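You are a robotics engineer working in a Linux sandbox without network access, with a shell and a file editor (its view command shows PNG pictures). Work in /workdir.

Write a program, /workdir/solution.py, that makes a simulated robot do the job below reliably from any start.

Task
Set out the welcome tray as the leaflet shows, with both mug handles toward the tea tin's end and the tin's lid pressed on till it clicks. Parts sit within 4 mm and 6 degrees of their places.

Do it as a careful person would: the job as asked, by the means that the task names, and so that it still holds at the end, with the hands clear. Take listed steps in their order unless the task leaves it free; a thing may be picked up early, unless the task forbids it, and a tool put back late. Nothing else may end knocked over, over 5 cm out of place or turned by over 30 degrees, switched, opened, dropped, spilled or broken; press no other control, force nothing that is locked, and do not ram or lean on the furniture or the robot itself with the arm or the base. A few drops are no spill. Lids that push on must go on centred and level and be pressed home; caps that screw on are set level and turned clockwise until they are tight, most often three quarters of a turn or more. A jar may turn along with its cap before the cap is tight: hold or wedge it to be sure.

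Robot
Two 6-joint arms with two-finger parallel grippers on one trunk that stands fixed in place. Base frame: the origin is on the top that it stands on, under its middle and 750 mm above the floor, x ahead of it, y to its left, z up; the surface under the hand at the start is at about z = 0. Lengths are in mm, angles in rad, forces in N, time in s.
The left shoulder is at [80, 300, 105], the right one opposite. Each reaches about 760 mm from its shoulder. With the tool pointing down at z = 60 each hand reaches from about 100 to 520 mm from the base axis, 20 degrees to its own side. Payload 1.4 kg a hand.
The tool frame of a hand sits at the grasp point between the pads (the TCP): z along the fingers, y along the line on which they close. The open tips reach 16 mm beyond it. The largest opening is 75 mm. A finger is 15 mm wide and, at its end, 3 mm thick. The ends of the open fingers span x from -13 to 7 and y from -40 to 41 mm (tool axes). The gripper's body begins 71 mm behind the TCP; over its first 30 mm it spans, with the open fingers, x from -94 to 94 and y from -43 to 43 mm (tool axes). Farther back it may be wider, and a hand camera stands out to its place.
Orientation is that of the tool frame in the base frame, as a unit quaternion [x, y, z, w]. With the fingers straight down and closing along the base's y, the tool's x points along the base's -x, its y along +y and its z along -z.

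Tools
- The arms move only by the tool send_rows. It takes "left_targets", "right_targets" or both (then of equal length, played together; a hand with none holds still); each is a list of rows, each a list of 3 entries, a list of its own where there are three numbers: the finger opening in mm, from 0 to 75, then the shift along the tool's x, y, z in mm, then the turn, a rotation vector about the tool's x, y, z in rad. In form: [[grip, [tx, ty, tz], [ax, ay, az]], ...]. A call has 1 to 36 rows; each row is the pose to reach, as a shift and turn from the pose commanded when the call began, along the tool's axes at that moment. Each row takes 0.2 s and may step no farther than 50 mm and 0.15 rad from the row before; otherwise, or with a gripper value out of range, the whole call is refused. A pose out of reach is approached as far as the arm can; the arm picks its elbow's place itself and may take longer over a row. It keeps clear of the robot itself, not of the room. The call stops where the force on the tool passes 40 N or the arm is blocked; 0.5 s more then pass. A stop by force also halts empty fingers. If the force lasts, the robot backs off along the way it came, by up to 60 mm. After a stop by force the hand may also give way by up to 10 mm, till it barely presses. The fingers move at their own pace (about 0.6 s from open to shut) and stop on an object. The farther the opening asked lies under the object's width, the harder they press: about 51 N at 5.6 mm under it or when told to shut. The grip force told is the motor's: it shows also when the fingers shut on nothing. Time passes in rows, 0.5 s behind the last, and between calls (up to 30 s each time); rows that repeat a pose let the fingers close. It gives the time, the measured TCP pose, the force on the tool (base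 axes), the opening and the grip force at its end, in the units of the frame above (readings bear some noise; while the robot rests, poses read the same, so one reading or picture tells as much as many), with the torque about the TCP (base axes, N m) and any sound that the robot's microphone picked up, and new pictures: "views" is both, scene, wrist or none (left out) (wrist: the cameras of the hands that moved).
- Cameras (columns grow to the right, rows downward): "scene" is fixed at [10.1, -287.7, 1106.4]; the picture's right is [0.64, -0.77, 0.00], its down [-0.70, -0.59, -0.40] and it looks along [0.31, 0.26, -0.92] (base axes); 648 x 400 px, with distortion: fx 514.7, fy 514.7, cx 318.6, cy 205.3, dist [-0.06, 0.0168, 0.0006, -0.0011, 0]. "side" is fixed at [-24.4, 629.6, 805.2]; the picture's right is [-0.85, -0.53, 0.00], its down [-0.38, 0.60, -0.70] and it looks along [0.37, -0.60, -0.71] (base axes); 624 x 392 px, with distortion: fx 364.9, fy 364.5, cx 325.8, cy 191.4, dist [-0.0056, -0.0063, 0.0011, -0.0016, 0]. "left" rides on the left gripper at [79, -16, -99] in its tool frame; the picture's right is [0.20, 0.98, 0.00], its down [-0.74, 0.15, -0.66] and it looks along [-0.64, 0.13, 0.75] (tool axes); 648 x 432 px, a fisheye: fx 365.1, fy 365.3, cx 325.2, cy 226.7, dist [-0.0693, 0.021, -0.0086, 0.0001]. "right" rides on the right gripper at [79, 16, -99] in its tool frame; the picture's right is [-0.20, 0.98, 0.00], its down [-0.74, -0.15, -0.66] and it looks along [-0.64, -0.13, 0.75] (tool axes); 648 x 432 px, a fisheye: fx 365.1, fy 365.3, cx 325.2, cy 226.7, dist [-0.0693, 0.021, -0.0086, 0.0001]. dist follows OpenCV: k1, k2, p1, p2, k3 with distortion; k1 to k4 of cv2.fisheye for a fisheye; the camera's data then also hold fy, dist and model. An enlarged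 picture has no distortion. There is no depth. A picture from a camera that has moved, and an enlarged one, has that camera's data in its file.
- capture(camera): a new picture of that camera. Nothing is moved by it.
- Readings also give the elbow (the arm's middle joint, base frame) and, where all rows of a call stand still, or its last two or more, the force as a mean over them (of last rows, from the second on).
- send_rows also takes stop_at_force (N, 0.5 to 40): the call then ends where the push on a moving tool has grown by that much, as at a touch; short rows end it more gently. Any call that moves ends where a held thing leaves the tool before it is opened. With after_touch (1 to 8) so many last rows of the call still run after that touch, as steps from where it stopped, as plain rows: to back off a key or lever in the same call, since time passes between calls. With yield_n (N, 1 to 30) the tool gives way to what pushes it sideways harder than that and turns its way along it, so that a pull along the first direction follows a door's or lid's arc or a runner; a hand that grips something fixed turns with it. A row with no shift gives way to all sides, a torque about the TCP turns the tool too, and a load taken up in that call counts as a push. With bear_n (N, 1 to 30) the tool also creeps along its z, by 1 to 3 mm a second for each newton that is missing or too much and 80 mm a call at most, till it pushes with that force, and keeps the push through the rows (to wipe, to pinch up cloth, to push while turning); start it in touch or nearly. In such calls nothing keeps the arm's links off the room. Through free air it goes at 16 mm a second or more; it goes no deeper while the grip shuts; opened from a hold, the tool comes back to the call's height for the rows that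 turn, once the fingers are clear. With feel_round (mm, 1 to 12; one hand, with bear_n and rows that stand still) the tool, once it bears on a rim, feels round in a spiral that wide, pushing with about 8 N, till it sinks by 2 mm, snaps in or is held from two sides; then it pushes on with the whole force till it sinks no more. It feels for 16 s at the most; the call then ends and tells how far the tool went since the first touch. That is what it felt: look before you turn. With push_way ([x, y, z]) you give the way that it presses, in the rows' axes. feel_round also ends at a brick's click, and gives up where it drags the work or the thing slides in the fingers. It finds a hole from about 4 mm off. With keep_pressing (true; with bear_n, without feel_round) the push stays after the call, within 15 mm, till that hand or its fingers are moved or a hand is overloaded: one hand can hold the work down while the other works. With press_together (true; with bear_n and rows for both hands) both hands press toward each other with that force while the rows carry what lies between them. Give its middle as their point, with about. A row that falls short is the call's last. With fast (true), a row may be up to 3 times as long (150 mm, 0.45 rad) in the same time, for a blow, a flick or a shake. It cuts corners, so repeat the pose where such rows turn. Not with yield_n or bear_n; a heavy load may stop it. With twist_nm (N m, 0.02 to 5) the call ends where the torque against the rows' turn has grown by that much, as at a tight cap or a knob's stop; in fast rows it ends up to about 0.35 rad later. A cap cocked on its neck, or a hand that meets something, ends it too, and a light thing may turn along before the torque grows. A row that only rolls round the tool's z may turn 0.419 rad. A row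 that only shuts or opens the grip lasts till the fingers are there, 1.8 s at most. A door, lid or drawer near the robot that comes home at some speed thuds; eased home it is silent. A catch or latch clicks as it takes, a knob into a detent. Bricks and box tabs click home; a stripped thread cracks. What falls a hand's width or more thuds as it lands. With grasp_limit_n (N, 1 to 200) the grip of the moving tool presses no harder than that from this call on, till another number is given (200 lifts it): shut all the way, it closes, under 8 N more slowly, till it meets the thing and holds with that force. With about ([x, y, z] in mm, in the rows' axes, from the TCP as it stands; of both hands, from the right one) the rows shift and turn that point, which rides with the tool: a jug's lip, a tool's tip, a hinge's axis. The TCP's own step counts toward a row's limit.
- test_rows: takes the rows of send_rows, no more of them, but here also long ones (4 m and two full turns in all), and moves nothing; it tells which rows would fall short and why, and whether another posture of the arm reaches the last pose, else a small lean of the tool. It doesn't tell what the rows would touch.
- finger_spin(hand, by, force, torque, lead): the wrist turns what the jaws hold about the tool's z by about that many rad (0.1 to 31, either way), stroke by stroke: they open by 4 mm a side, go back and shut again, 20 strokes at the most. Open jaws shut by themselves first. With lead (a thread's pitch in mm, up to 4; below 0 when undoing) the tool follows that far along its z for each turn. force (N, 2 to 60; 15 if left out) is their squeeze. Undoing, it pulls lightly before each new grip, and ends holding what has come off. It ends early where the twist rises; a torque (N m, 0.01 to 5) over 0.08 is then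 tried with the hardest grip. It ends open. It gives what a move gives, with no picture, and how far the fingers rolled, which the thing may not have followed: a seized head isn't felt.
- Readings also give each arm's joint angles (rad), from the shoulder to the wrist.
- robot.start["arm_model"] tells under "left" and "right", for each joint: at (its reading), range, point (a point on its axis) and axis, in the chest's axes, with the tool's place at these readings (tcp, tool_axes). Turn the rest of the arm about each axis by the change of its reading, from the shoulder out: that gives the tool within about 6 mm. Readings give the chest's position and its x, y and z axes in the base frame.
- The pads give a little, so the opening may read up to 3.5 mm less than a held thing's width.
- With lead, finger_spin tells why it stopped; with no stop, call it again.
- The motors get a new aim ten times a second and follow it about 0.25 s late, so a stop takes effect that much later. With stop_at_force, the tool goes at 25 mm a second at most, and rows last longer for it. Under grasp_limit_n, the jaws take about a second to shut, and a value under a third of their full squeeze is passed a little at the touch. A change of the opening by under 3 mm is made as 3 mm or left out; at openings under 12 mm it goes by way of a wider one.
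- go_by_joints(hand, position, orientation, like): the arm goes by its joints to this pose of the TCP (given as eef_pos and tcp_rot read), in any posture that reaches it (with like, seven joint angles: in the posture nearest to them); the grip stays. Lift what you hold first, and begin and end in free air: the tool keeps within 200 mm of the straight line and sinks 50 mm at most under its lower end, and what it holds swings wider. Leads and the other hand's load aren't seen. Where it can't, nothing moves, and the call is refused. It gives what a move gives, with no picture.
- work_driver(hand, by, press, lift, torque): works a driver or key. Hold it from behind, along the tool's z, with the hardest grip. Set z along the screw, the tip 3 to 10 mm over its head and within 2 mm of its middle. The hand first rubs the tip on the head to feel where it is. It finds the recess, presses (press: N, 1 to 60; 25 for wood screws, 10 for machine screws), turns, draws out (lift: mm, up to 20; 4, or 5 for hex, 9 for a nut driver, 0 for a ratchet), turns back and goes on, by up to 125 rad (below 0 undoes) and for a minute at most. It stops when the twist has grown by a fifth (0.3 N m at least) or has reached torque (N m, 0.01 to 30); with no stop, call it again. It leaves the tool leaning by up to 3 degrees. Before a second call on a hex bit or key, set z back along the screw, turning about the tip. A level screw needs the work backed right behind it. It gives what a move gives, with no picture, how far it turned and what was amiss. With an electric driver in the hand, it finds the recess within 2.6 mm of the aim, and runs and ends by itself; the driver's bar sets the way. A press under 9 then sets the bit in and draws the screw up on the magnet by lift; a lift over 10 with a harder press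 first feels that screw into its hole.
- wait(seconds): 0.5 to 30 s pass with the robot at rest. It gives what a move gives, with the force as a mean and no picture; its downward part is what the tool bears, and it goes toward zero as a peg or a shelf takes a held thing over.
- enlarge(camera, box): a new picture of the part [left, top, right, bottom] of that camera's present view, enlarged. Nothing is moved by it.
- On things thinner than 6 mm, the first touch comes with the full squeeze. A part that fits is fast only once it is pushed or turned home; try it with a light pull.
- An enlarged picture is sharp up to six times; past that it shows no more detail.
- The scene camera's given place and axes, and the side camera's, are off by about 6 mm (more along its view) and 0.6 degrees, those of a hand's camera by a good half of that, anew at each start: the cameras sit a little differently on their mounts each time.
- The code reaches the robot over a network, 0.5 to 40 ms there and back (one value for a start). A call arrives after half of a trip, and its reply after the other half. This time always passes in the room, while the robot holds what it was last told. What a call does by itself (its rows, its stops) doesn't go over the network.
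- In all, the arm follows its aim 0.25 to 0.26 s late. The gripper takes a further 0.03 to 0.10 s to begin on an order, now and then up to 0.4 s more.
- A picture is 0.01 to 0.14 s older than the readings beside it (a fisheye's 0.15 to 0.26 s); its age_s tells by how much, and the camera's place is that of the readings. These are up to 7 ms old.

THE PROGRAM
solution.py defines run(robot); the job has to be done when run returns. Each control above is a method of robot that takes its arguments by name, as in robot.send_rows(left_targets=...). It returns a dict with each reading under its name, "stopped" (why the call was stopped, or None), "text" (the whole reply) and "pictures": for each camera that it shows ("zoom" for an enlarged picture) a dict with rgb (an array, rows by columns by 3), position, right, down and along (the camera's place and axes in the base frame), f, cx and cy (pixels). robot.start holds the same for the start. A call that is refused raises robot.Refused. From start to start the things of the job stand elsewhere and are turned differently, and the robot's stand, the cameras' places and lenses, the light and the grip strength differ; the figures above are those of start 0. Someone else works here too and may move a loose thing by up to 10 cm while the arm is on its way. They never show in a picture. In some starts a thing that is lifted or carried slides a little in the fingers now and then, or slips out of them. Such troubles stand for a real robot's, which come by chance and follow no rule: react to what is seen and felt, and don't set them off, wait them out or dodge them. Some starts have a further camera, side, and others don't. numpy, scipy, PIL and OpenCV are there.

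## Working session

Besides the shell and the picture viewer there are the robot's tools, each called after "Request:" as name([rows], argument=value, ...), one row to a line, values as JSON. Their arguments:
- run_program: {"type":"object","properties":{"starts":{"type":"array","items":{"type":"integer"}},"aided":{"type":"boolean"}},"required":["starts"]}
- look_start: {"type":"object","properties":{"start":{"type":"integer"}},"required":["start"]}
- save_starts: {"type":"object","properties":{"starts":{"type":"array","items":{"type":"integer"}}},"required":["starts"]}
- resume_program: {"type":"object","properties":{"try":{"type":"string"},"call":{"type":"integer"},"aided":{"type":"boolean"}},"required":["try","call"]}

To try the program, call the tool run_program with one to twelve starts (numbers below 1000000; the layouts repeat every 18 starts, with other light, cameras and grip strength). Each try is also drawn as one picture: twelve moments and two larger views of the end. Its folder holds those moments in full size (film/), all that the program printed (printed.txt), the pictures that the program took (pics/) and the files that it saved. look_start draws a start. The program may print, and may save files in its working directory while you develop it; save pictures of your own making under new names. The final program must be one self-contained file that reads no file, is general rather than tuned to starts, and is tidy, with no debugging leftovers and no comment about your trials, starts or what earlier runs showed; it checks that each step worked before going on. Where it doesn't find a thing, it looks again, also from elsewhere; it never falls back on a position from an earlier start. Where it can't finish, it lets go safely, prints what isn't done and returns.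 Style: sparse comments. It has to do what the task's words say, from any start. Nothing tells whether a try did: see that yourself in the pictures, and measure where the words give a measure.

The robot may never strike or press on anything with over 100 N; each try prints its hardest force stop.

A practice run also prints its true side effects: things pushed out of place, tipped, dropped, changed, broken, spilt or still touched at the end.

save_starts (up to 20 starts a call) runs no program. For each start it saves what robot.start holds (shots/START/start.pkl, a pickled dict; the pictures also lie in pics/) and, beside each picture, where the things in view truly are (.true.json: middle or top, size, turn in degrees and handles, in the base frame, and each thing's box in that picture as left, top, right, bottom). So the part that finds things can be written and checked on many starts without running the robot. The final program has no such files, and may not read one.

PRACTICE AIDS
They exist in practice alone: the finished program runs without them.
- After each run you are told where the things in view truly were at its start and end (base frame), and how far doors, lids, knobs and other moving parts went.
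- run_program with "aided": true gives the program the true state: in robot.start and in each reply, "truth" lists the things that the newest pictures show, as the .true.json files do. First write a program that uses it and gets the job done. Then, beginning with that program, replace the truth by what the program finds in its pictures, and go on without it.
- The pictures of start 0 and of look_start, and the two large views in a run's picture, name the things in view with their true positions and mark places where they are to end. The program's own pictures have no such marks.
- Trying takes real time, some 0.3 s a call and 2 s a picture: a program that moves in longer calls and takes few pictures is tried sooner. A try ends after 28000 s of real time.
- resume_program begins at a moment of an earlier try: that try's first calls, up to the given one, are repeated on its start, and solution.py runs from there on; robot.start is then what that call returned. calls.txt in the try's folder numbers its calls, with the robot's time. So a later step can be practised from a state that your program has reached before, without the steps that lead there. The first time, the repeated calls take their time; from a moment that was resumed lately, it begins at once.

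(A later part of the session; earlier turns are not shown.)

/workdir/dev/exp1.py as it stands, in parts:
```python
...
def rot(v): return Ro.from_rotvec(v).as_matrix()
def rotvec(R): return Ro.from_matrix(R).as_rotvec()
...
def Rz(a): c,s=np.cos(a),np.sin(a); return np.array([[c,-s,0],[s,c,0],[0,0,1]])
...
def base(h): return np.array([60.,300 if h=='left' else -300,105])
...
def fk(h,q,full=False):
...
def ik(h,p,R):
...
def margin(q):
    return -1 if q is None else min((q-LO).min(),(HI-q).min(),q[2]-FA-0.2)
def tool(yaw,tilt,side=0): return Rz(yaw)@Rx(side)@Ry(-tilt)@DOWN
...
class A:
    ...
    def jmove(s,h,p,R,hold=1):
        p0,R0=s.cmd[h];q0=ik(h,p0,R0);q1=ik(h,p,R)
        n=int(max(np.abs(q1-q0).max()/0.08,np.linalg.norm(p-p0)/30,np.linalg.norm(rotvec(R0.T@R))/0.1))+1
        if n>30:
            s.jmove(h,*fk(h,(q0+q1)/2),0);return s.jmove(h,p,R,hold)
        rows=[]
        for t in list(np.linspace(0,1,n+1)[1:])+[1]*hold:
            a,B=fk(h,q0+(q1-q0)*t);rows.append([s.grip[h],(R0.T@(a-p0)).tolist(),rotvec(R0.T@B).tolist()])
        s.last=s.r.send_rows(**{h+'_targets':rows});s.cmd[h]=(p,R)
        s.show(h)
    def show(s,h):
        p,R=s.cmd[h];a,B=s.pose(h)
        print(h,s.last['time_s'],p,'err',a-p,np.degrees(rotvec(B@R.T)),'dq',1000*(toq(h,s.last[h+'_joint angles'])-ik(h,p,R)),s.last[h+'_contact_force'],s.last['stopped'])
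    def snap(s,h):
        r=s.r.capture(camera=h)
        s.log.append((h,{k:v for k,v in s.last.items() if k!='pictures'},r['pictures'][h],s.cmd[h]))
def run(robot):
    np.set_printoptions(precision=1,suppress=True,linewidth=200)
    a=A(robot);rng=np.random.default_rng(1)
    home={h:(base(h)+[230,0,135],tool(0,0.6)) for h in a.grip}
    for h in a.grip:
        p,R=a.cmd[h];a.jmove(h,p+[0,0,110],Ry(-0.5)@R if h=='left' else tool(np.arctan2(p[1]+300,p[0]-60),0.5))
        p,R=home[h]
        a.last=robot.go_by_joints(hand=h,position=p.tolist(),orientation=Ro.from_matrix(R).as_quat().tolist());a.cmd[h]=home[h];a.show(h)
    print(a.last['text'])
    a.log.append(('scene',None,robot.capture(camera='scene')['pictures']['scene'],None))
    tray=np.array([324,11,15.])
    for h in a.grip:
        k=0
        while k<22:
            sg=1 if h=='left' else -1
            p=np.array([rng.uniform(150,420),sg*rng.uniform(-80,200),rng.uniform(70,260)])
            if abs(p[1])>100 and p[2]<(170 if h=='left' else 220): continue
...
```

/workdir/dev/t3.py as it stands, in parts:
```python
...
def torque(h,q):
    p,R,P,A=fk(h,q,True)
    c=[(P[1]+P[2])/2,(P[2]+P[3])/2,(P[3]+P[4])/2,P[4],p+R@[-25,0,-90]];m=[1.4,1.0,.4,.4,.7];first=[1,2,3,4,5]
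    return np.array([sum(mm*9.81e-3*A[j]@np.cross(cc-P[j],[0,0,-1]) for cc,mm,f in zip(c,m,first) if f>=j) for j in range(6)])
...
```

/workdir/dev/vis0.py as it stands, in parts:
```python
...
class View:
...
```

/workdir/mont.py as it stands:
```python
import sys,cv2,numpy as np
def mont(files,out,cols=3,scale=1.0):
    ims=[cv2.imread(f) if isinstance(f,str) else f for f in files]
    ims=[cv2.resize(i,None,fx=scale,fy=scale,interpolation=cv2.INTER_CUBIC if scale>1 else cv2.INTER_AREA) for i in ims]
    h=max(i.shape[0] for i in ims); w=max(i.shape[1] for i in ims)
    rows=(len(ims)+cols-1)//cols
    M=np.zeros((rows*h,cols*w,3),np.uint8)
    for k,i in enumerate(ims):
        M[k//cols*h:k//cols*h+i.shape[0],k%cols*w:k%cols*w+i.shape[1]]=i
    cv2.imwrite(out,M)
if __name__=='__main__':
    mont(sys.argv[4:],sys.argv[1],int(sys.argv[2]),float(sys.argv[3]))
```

```bash
cd /workdir; cat > dev/t4.py <<'E'
exec(open('dev/t3.py').read().split('for st in')[0])
for st in (6,24):
  for mode in ('dir','dir+flex','dir+flex+tool'):
    E=[];prev={h:ik(h,base(h)+[230,0,135],tool(0,.6)) for h in ('left','right')}
    for s,h,rd,pic,p,R in D:
        if s!=st: continue
        v=View(pic);tp=np.array(rd[h+'_eef_pos']);tR=Ro.from_quat(rd[h+'_tcp_rot']).as_matrix();q=ik(h,tp,tR)
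        E.append((h,q,tR.T@(v.p-tp),tR.T@v.R,p,R,torque(h,q),np.clip((q-prev[h])/.03,-1,1)));prev[h]=q
    def res(x):
        out=[];c=np.array([324,11,0]);T=Rz(x[3])
        for h,q,cp,cR,p,R,tau,dr in E:
            y=x[4:][:30] if h=='left' else x[34:]
            a,B=fk(h,q+y[:6]+y[12:18]*tau*('flex' in mode)+y[18:24]*dr)
            if 'tool' in mode: a,B=a+y[24:27],B@rot(y[27:30])
            a,B=a+B@(cp+y[6:9]),B@rot(y[9:12])@cR
            p=T@(p-c)+c+x[:3];R=T@R
            k=np.array([0,0,150.])
            out+=[(a+B@k-p-R@k),rotvec(B@R.T)*200]
        sg=np.r_[[.05]*6,[3]*3,[.006]*3,[.03]*6,[.02]*6,[5]*3,[.05]*3]
        return np.r_[np.ravel(out)*2,x[:4]/[1,1,5,.01],x[4:]/np.r_[sg,sg]]
    x=least_squares(res,np.zeros(64)).x;r=res(x)[:6*len(E)].reshape(-1,6)/2
    print(st,mode,'rms',r.std(0),'tray',x[:3],np.degrees(x[3]).round(2))
    for y in (x[4:34],x[34:]): print('   off',np.degrees(y[:6]),'cam',y[6:9],np.degrees(y[9:12]),'flex',np.degrees(y[12:18]),'play',np.degrees(y[18:24]),y[24:27],np.degrees(y[27:]))
E
python3 dev/t4.py
```

```text
6 dir rms [0.71 0.69 0.83 0.6  0.44 0.48] tray [-3.88  7.17  2.84] 1.52
   off [2.06 0.05 0.96 2.77 0.18 1.17] cam [-2.16  1.3   1.35] [ 0.16 -0.32 -0.01] flex [-0. -0.  0.  0. -0.  0.] play [-0.13 -0.01  0.05 -0.01 -0.03 -0.09] [ 0.  0. -0.] [-0.  0.  0.]
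   off [ 1.42 -0.37  0.58 -1.44  0.09 -0.43] cam [ 2.65  0.62 -6.34] [-0.03  0.05 -0.01] flex [ 0.  0.  0.  0.  0. -0.] play [-0.13 -0.01 -0.07 -0.06 -0.1  -0.04] [0. 0. 0.] [0. 0. 0.]
6 dir+flex rms [0.68 0.6  0.66 0.52 0.36 0.47] tray [-4.14  6.87  2.07] 1.49
   off [ 1.97 -0.3   4.5   2.75  0.16  1.22] cam [-1.88  1.38  2.31] [ 0.18 -0.27 -0.03] flex [ 0.    0.07 -0.73  0.75  0.69  0.25] play [-0.13 -0.07  0.09 -0.   -0.   -0.1 ] [ 0.  0. -0.] [-0.  0. -0.]
   off [ 1.41 -0.87  1.26 -1.48  0.08 -0.45] cam [ 2.73  0.67 -5.39] [-0.02  0.1  -0.01] flex [ 0.    0.05 -0.12  0.67  0.51 -0.39] play [-0.12 -0.02 -0.03 -0.   -0.07 -0.04] [0. 0. 0.] [0. 0. 0.]
6 dir+flex+tool rms [0.59 0.55 0.62 0.49 0.38 0.48] tray [-0.32  0.29  1.31] 0.43
   off [ 0.8  -0.81  4.77  3.12  0.16  0.53] cam [-2.22  0.4   0.63] [-0.   -0.04  0.01] flex [ 0.    0.09 -0.78  0.62  0.56  0.06] play [-0.12 -0.07  0.09 -0.03 -0.   -0.1 ] [10.82 -2.86 -3.79] [ 0.17 -0.25 -0.83]
   off [ 0.46 -0.1   0.51 -1.94  0.06 -0.55] cam [ 2.9   0.8  -4.54] [-0.01 -0.01 -0.01] flex [-0.    0.02  0.01  0.71  0.46 -0.15] play [-0.13 -0.01 -0.01  0.01 -0.08 -0.04] [-2.81 -4.28  2.48] [ 0.01  0.1  -0.  ]
24 dir rms [0.72 0.53 0.76 0.52 0.46 0.46] tray [-3.39  5.96  2.76] 1.39
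   off [1.81 0.11 0.76 2.81 0.3  1.3 ] cam [-3.08  0.44  0.23] [ 0.23 -0.27 -0.03] flex [-0.  0. -0. -0.  0.  0.] play [-0.18 -0.02  0.03 -0.02 -0.04 -0.11] [ 0. -0.  0.] [ 0.  0. -0.]
   off [ 1.41 -0.37  0.59 -1.27  0.15  0.19] cam [ 2.14  4.05 -5.49] [ 0.28 -0.44 -0.11] flex [ 0.  0.  0.  0. -0. -0.] play [-0.11 -0.   -0.07 -0.1  -0.08 -0.02] [0. 0. 0.] [0. 0. 0.]
24 dir+flex rms [0.7  0.52 0.6  0.49 0.36 0.44] tray [-3.7   5.5   2.67] 1.36
   off [ 1.71 -0.08  3.69  2.89  0.28  1.38] cam [-2.84  0.51  0.88] [ 0.25 -0.25 -0.04] flex [ 0.    0.04 -0.63  0.64  0.4  -0.98] play [-0.18 -0.06  0.07 -0.02 -0.02 -0.11] [-0. -0.  0.] [-0.  0. -0.]
   off [ 1.4  -0.75  1.68 -1.17  0.13  0.17] cam [ 2.32  4.03 -4.66] [ 0.29 -0.37 -0.11] flex [ 0.    0.03 -0.23  0.42  0.89 -0.56] play [-0.09 -0.01 -0.05 -0.09 -0.02 -0.02] [0. 0. 0.] [0. 0. 0.]
24 dir+flex+tool rms [0.62 0.46 0.59 0.46 0.38 0.44] tray [-0.3   0.2   1.84] 0.44
   off [ 0.74 -0.72  4.06  3.25  0.28  0.84] cam [-3.06 -0.35 -0.91] [ 0.02 -0.09  0.  ] flex [-0.    0.08 -0.68  0.45  0.29 -1.23] play [-0.18 -0.06  0.07 -0.05 -0.02 -0.11] [ 9.69 -2.82 -4.05] [ 0.22 -0.18 -0.62]
   off [ 0.5  -0.38  1.58 -1.68  0.11 -0.88] cam [ 1.76  2.79 -4.67] [-0.03 -0.06 -0.06] flex [ 0.    0.02 -0.16  0.51  0.9  -0.45] play [-0.1  -0.01 -0.05 -0.08 -0.03 -0.02] [-2.15 -2.22  2.21] [ 0.33 -0.32 -1.07]
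```

```bash
cd /workdir; python3 - <<'E'
s=open('dev/exp1.py').read()
s=s[:s.index("    print(a.last['text'])")].replace("        s.show(h)\n","")
s+='''    def aim(h,T,ok,n,dist,cosl=0.93,zoom=False):
        sg=1 if h=='left' else -1;k=0;got=[]
        while k<n:
            R=tool(rng.uniform(-2.5,2.5),rng.uniform(-0.7,1.0),rng.uniform(-0.3,0.3))
            al=R@[-0.50,0.11*sg,0.86];c=T-al*rng.uniform(*dist);p=c-R@[79,-16*sg,-99]
            if margin(ik(h,p,R))<0.08 or not ok(p,c): continue
            got.append((p,R));k+=1
        got.sort(key=lambda g:ik(h,*g)[5])
        for p,R in got:
            a.jmove(h,p,R);a.snap(h)
            if zoom: a.log.append((h+'z',a.log[-1][1],robot.enlarge(camera=h,box=[175,30,475,230])['pictures']['zoom'],None))
    aim('left',np.array([300,300,50.]),lambda p,c:p[2]>125 and c[2]>130 and p[0]<450,7,(190,260))
    aim('left',np.array([410,320,40.]),lambda p,c:p[2]>125 and c[2]>130 and p[0]<450,6,(190,260))
    a.jmove('left',*home['left'])
    a.jmove('right',np.array([200,-150,220.]),tool(0,0.5))
    aim('right',np.array([320,-240,30.]),lambda p,c:p[2]>60 and c[2]>110 and p[0]<230 and p[1]>-330,5,(190,260))
    aim('right',np.array([430,-270,90.]),lambda p,c:p[2]>110 and c[2]>110 and p[0]<300 and p[1]>-330,5,(260,330))
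    a.jmove('right',np.array([200,-200,200.]),tool(0,0.5))
    T=np.array([300,30,130.])
    a.jmove('right',np.array([260,-130,130.]),tool(1.4,0.7))
    for g,yaw,tilt in ((75,0,.3),(75,-1.5,.3),(75,-2.4,.3),(30,-2.4,.3),(30,-0.7,.3),(0,0.6,0.2)):
        a.grip['left']=g;a.jmove('left',T+[0,20,0],tool(yaw,tilt),3);a.snap('right');a.snap('left')
    pickle.dump(a.log,open('log.pkl','wb'))
'''
open('solution.py','w').write(s)
E
python3 - <<'E'
import sys;sys.path.insert(0,'dev')
from kin import *
print([margin(ik('left',np.array([300,50,130.]),tool(y,t))) for y,t in ((0,.3),(-1.5,.3),(-2.4,.3),(-.7,.3),(.6,.2))],margin(ik('right',np.array([260,-130,130.]),tool(1.4,0.7))))
E
```

```text
[np.float64(0.3689142955377125), np.float64(0.39531372562382217), np.float64(0.11911957839901288), np.float64(0.4728360952811028), np.float64(0.1752642516508558)] 0.6765648741777006
```

Request:
run_program(starts=[6])

```text
start 6: the program ran to its end; ended at 106 s after 74 calls; force stops 0; side effects: none; picture: runs/006_start6/film.png
truly, at the start (base frame, mm): welcome tray middle [324.0, 11.0, 11.0], turned -97.0 degrees; infuser mug middle [263.0, 281.0, 51.0], turned -165.0 degrees; tea infuser middle [377.0, 285.0, 43.0], turned 90.0 degrees; infuser lid middle [314.0, -410.0, 24.0], turned -131.0 degrees; mineral water bottle middle [449.0, -234.0, 90.0], turned 10.0 degrees; infuser mug middle [264.0, 392.0, 51.0], turned 150.0 degrees; tea infuser middle [377.0, 385.0, 43.0], turned 90.0 degrees; infuser lid middle [458.0, 335.0, 24.0], turned 90.0 degrees; mineral water bottle middle [418.0, -395.0, 90.0], turned -120.0 degrees; tea tin middle [365.0, -258.0, 43.0], turned 54.0 degrees; tin lid middle [275.0, -227.0, 16.0], turned 171.0 degrees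; mug board middle [355.0, 335.0, 4.0], turned -90.0 degrees; bottle board middle [355.0, -325.0, 4.0], turned -90.0 degrees; duster middle [637.0, 385.0, 19.0], its own corners [[595.0, 387.0, 2.0], [580.0, 319.0, 18.0], [577.0, 316.0, 20.0], [668.0, 484.0, 2.0]], 25% lying open; hand brush middle [490.0, -730.0, 69.0], turned 160.0 degrees; tray leaflet middle [625.0, -31.0, 133.0], turned -92.0 degrees
truly, at the end (base frame, mm): welcome tray middle [324.0, 11.0, 11.0], turned -97.0 degrees; infuser mug middle [263.0, 281.0, 51.0], turned -165.0 degrees; tea infuser middle [377.0, 285.0, 43.0], turned 90.0 degrees; infuser lid middle [314.0, -410.0, 24.0], turned -131.0 degrees; mineral water bottle middle [449.0, -234.0, 90.0], turned 10.0 degrees; infuser mug middle [264.0, 392.0, 51.0], turned 150.0 degrees; tea infuser middle [377.0, 385.0, 43.0], turned 90.0 degrees; infuser lid middle [458.0, 335.0, 24.0], turned 90.0 degrees; mineral water bottle middle [418.0, -395.0, 90.0], turned -120.0 degrees; tea tin middle [365.0, -258.0, 43.0], turned 54.0 degrees; tin lid middle [275.0, -227.0, 16.0], turned 171.0 degrees; bottle board middle [355.0, -325.0, 4.0], turned -90.0 degrees; mug board middle [355.0, 335.0, 4.0], turned -90.0 degrees; tray leaflet middle [625.0, -31.0, 133.0], turned -92.0 degrees; duster middle [619.0, -359.0, 19.0], its own corners [[696.0, -340.0, 2.0], [603.0, -383.0, 2.0], [544.0, -468.0, 2.0], [678.0, -307.0, 5.0]], 29% lying open
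left 3.0 [290. 300. 240.] err [-0.1 -1.   1.2] [0.  0.3 0. ] dq [ -5.    6.2 -10.    8.2  -3.2   5. ] [1.4, -1.3, 2.3] None
right 6.7 [ 290. -300.  240.] err [ 1.8 -0.5  1.1] [ 0.3 -0.2 -0. ] dq [-7.   6.2 -6.  -1.8 -6.8  3. ] [2.1, -1.0, 2.2] None
```

```bash
cd /workdir; python3 - <<'E'
import pickle,sys
from mont import mont
L=pickle.load(open('runs/006_start6/log.pkl','rb'))
f=lambda I:[L[i][2]['rgb'][::-1,::-1,::-1].copy() for i in I]
mont(f((0,2,4,7,9,11,13,16,20)),'v/a.png',3,1)
mont(f((23,25,27,29,31,33)),'v/b.png',3,1)
E
```

```text
(no output)
```

View /workdir/v/a.png

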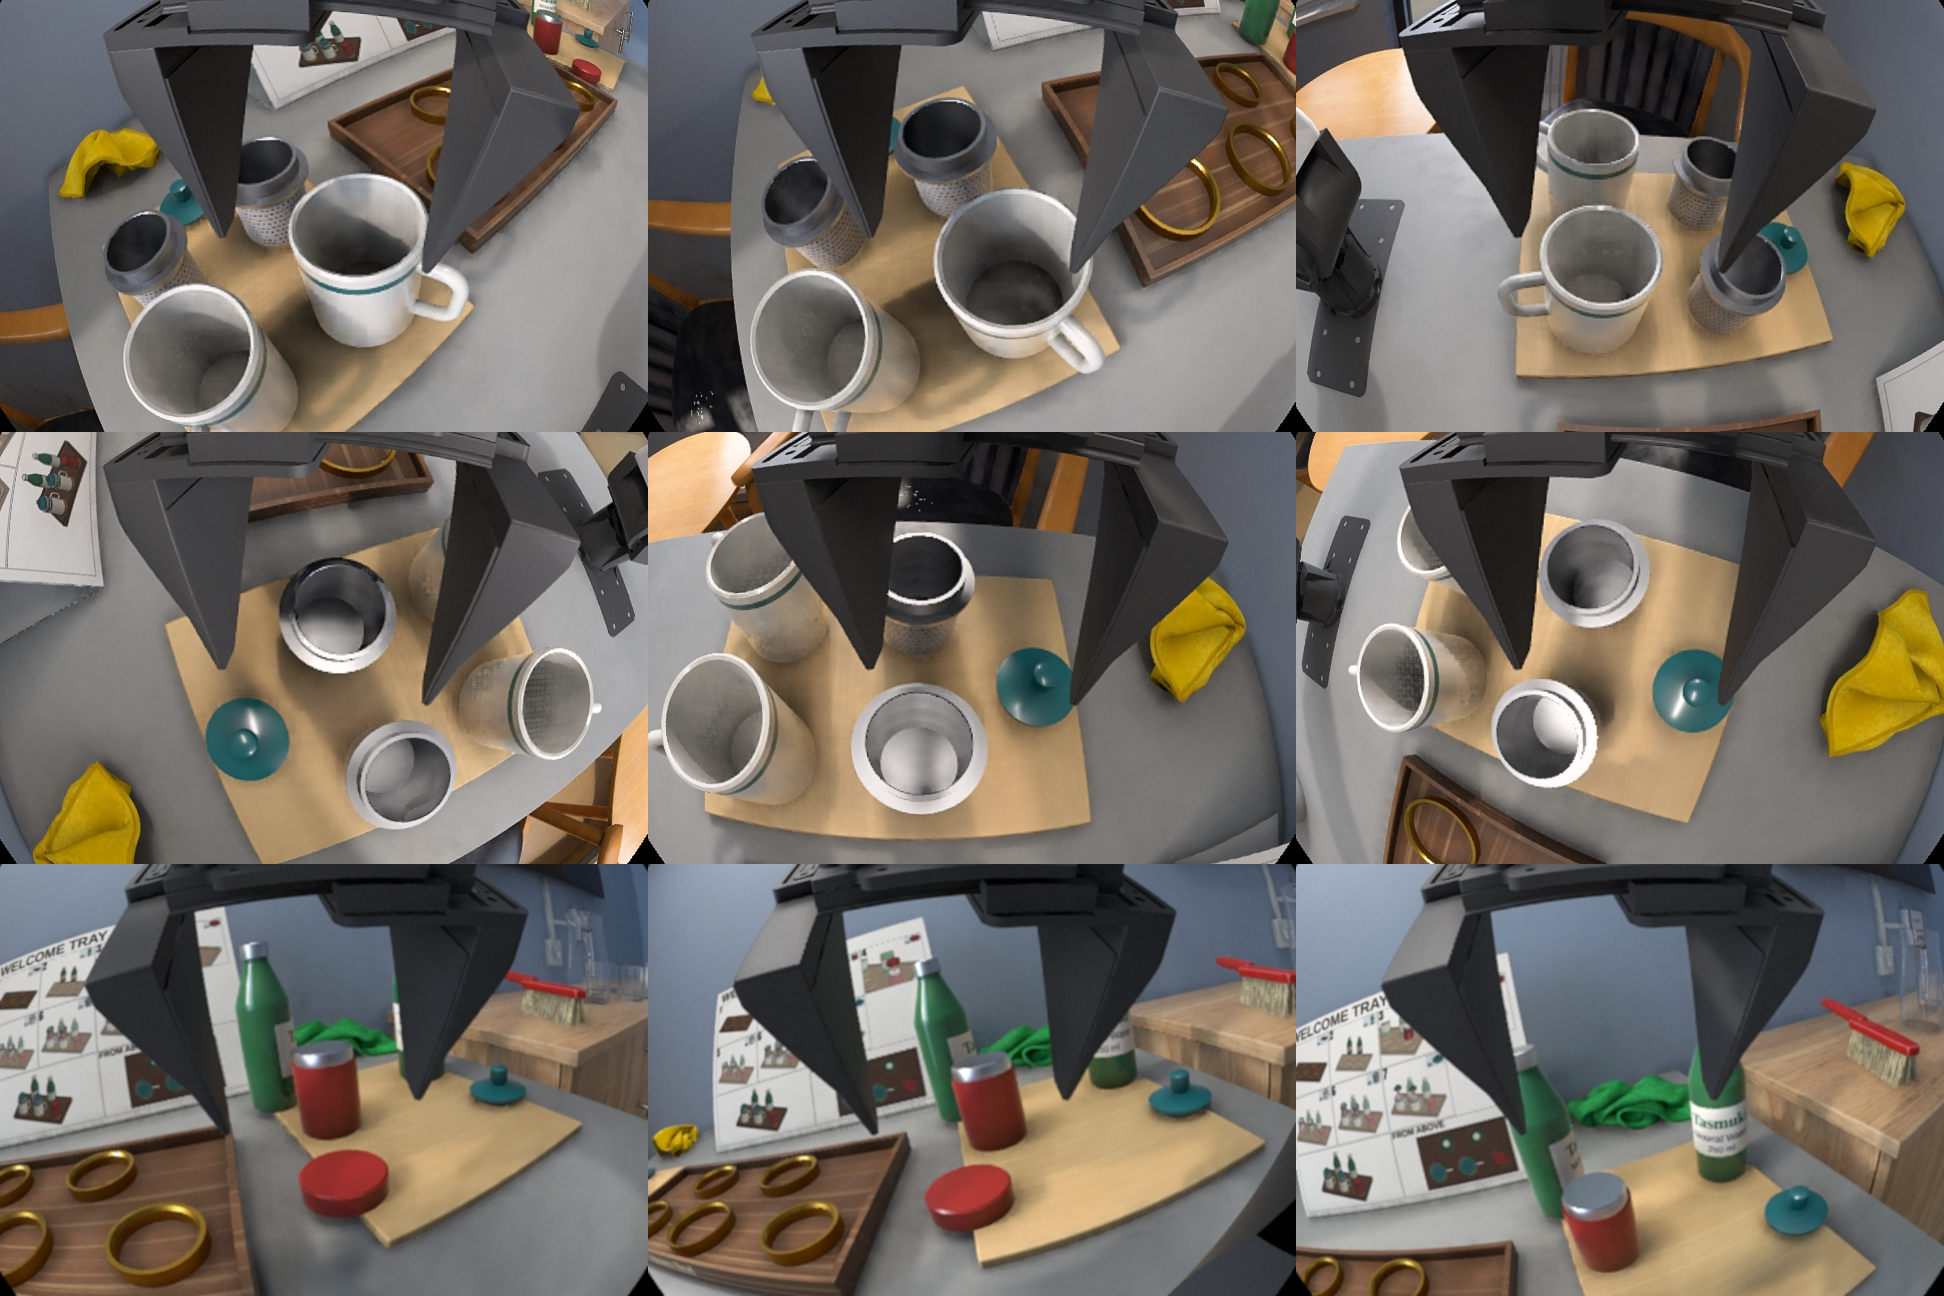

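View /workdir/v/b.png

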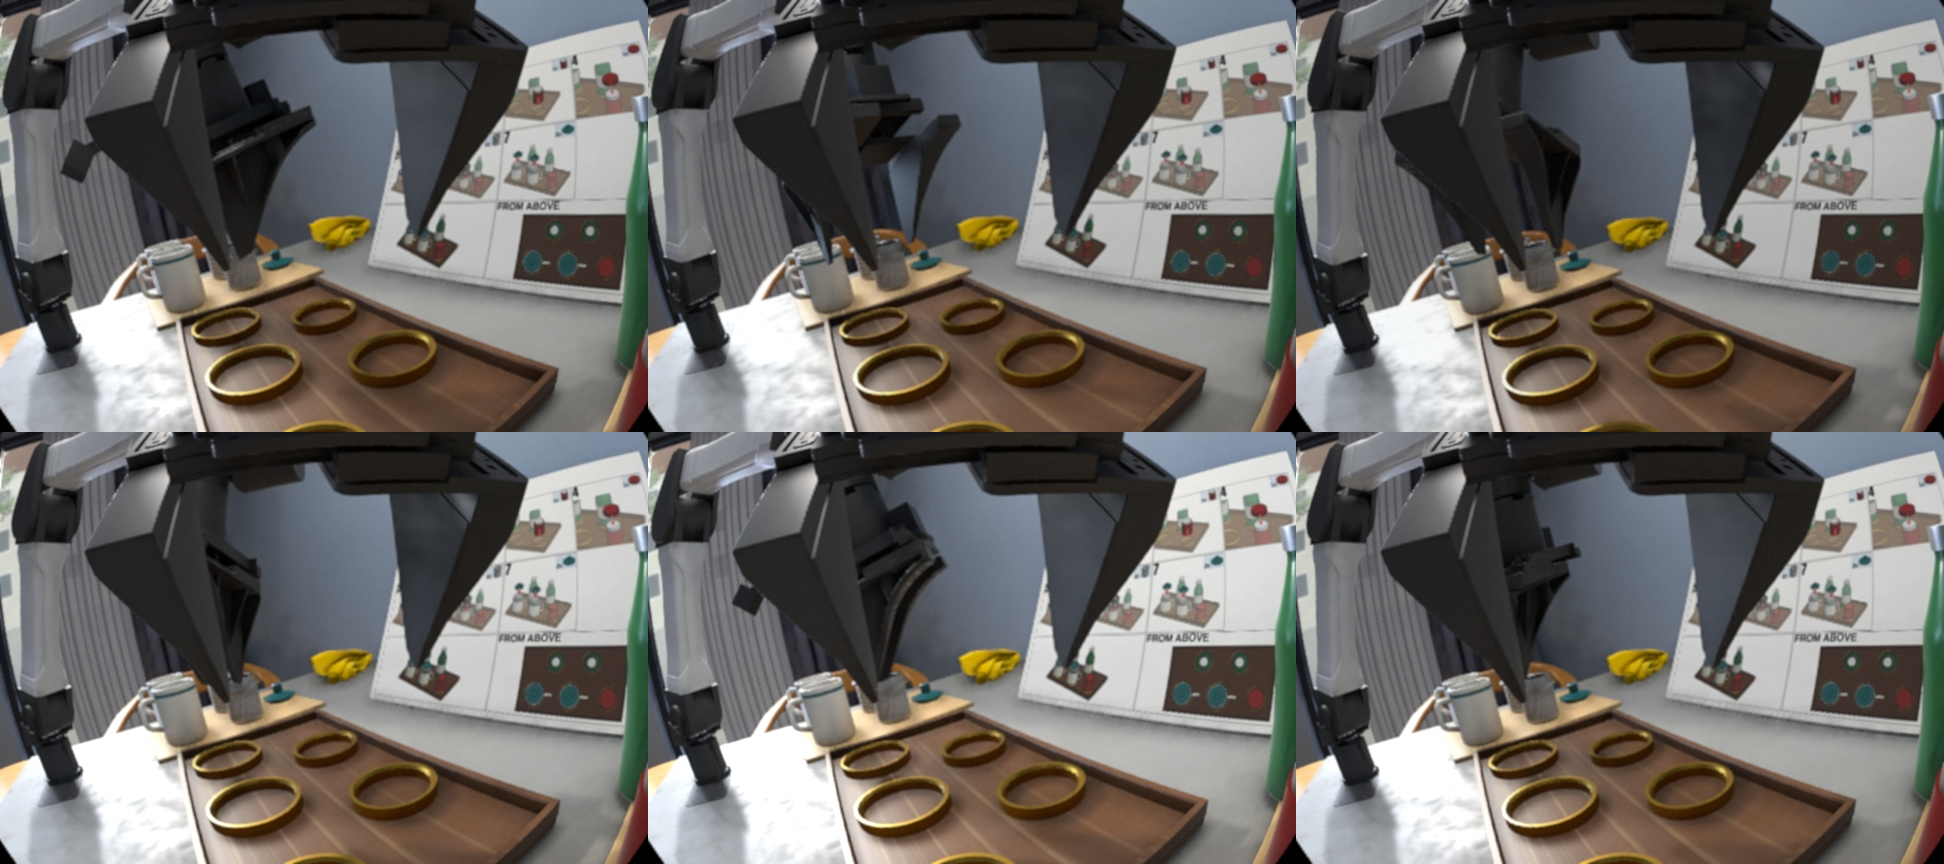

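```bash
cd /workdir; python3 - <<'E'
s=open('solution.py').read()
s=s[:s.index("    def aim(h")]
s+='''    def zoom(h,T,r):
        pic=a.log[-1][2] if a.log[-1][0]==h else [l for l in a.log if l[0]==h][-1][2]
        Y=np.array([pic['right'],pic['down'],pic['along']])@(np.array(T)-pic['position'])
        t=np.arctan2(np.hypot(*Y[:2]),Y[2]);u=Y[:2]/np.hypot(*Y[:2])*t*(1-.069*t*t)*365+[325,227];w=r*365/np.linalg.norm(Y)
        box=np.clip([u[0]-1.5*w,u[1]-w,u[0]+1.5*w,u[1]+w],0,[648,432]*2).astype(int).tolist()
        a.log.append((h+'z',a.log[-1][1],robot.enlarge(camera=h,box=box)['pictures']['zoom'],None))
    def point(h,T,yaw,tilt,d,dirn=(-0.62,0.12,0.77)):
        sg=1 if h=='left' else -1;R=tool(yaw,tilt);c=np.array(T)-R@(np.array(dirn)*[1,sg,1])*d;p=c-R@[79,-16*sg,-99]
        print(h,p,margin(ik(h,p,R)));a.jmove(h,p,R);a.snap(h)
    a.jmove('right',np.array([200,-150,220.]),tool(0,0.5))
    a.jmove('right',np.array([260,0,150.]),tool(1.,0.6))
    point('right',[377,285,50],1.35,.7,260);zoom('right',[377,285,45],55)
    point('right',[458,335,30],1.25,.72,340);zoom('right',[458,335,22],35)
    point('right',[255,281,55],1.7,.7,260);zoom('right',[250,281,50],65)
    a.jmove('right',np.array([200,-150,200.]),tool(1.,0.6))
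    T=np.array([300,80,170.])
    point('right',T+[0,0,50],1.45,.95,330,(-.7,.14,.7))
    for g,yaw,tilt in ((75,0,.2),(75,-1.57,.2),(30,-1.57,.2)):
        a.grip['left']=g;a.jmove('left',T,tool(yaw,tilt),3);a.snap('right');zoom('right',T+[0,0,40],70);a.snap('left')
    a.grip['left']=75
    a.jmove('right',np.array([200,-200,220.]),tool(0,0.5));a.jmove('right',*home['right'])
    point('left',[365,-258,50],-1.3,.7,260);zoom('left',[365,-258,45],55)
    point('left',[449,-234,90],-1.1,.8,300);zoom('left',[449,-234,90],100)
    point('left',[275,-227,25],-1.4,.6,260);zoom('left',[275,-227,16],35)
    pickle.dump(a.log,open('log.pkl','wb'))
'''
open('solution.py','w').write(s)
E
```

```text
(no output)
```

Request:
run_program(starts=[6])

```text
start 6: the program ran to its end; ended at 48 s after 41 calls; force stops 0; side effects: none; picture: runs/007_start6/film.png
truly, at the start (base frame, mm): welcome tray middle [324.0, 11.0, 11.0], turned -97.0 degrees; infuser mug middle [263.0, 281.0, 51.0], turned -165.0 degrees; tea infuser middle [377.0, 285.0, 43.0], turned 90.0 degrees; infuser lid middle [314.0, -410.0, 24.0], turned -131.0 degrees; mineral water bottle middle [449.0, -234.0, 90.0], turned 10.0 degrees; infuser mug middle [264.0, 392.0, 51.0], turned 150.0 degrees; tea infuser middle [377.0, 385.0, 43.0], turned 90.0 degrees; infuser lid middle [458.0, 335.0, 24.0], turned 90.0 degrees; mineral water bottle middle [418.0, -395.0, 90.0], turned -120.0 degrees; tea tin middle [365.0, -258.0, 43.0], turned 54.0 degrees; tin lid middle [275.0, -227.0, 16.0], turned 171.0 degrees; mug board middle [355.0, 335.0, 4.0], turned -90.0 degrees; bottle board middle [355.0, -325.0, 4.0], turned -90.0 degrees; duster middle [637.0, 385.0, 19.0], its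 own corners [[595.0, 387.0, 2.0], [580.0, 319.0, 18.0], [577.0, 316.0, 20.0], [668.0, 484.0, 2.0]], 25% lying open; hand brush middle [490.0, -730.0, 69.0], turned 160.0 degrees; tray leaflet middle [625.0, -31.0, 133.0], turned -92.0 degrees
truly, at the end (base frame, mm): welcome tray middle [324.0, 11.0, 11.0], turned -97.0 degrees; infuser mug middle [263.0, 281.0, 51.0], turned -165.0 degrees; tea infuser middle [377.0, 285.0, 43.0], turned 90.0 degrees; infuser lid middle [314.0, -410.0, 24.0], turned -131.0 degrees; mineral water bottle middle [449.0, -234.0, 90.0], turned 10.0 degrees; infuser mug middle [264.0, 392.0, 51.0], turned 150.0 degrees; tea infuser middle [377.0, 385.0, 43.0], turned 90.0 degrees; infuser lid middle [458.0, 335.0, 24.0], turned 90.0 degrees; mineral water bottle middle [418.0, -395.0, 90.0], turned -120.0 degrees; tea tin middle [365.0, -258.0, 43.0], turned 54.0 degrees; tin lid middle [275.0, -227.0, 16.0], turned 171.0 degrees; bottle board middle [355.0, -325.0, 4.0], turned -90.0 degrees; tray leaflet middle [625.0, -31.0, 133.0], turned -92.0 degrees; duster middle [619.0, -359.0, 19.0], its own corners [[696.0, -340.0, 2.0], [603.0, -383.0, 2.0], [544.0, -468.0, 2.0], [678.0, -307.0, 5.0]], 29% lying open; mug board middle [355.0, 335.0, 4.0], turned -90.0 degrees
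left 3.0 [290. 300. 240.] err [-0.1 -1.   1.2] [0.  0.3 0. ] dq [ -5.    6.2 -10.    8.2  -3.2   5. ] [1.4, -1.3, 2.3] None
right 6.7 [ 290. -300.  240.] err [ 1.8 -0.5  1.1] [ 0.3 -0.2 -0. ] dq [-7.   6.2 -6.  -1.8 -6.8  3. ] [2.1, -1.0, 2.2] None
right [334.1 163.4  74.4] 0.8796093603895963
right [369.4 146.9  65.5] 0.9140161840029606
right [256.4 152.   79.4] 0.9759976438693692
right [ 246.4 -110.7  173.1] 0.732609422122094
left [ 316.1 -138.7   74.4] 1.0836788919061437
left [354.4 -92.2 105.2] 1.1950858838164642
left [ 238.8 -106.4   62.1] 1.0627928793287744
```

```bash
cd /workdir; python3 - <<'E'
import pickle,sys
from mont import mont
L=pickle.load(open('runs/007_start6/log.pkl','rb'))
f=lambda I:[L[i][2]['rgb'][::-1,::-1,::-1].copy() for i in I]
I=[i for i,l in enumerate(L) if l[0][-1]=='z'];print(I)
mont(f(I),'v/a.png',3,1)
E
```

```text
[1, 3, 5, 8, 11, 14, 17, 19, 21]
```

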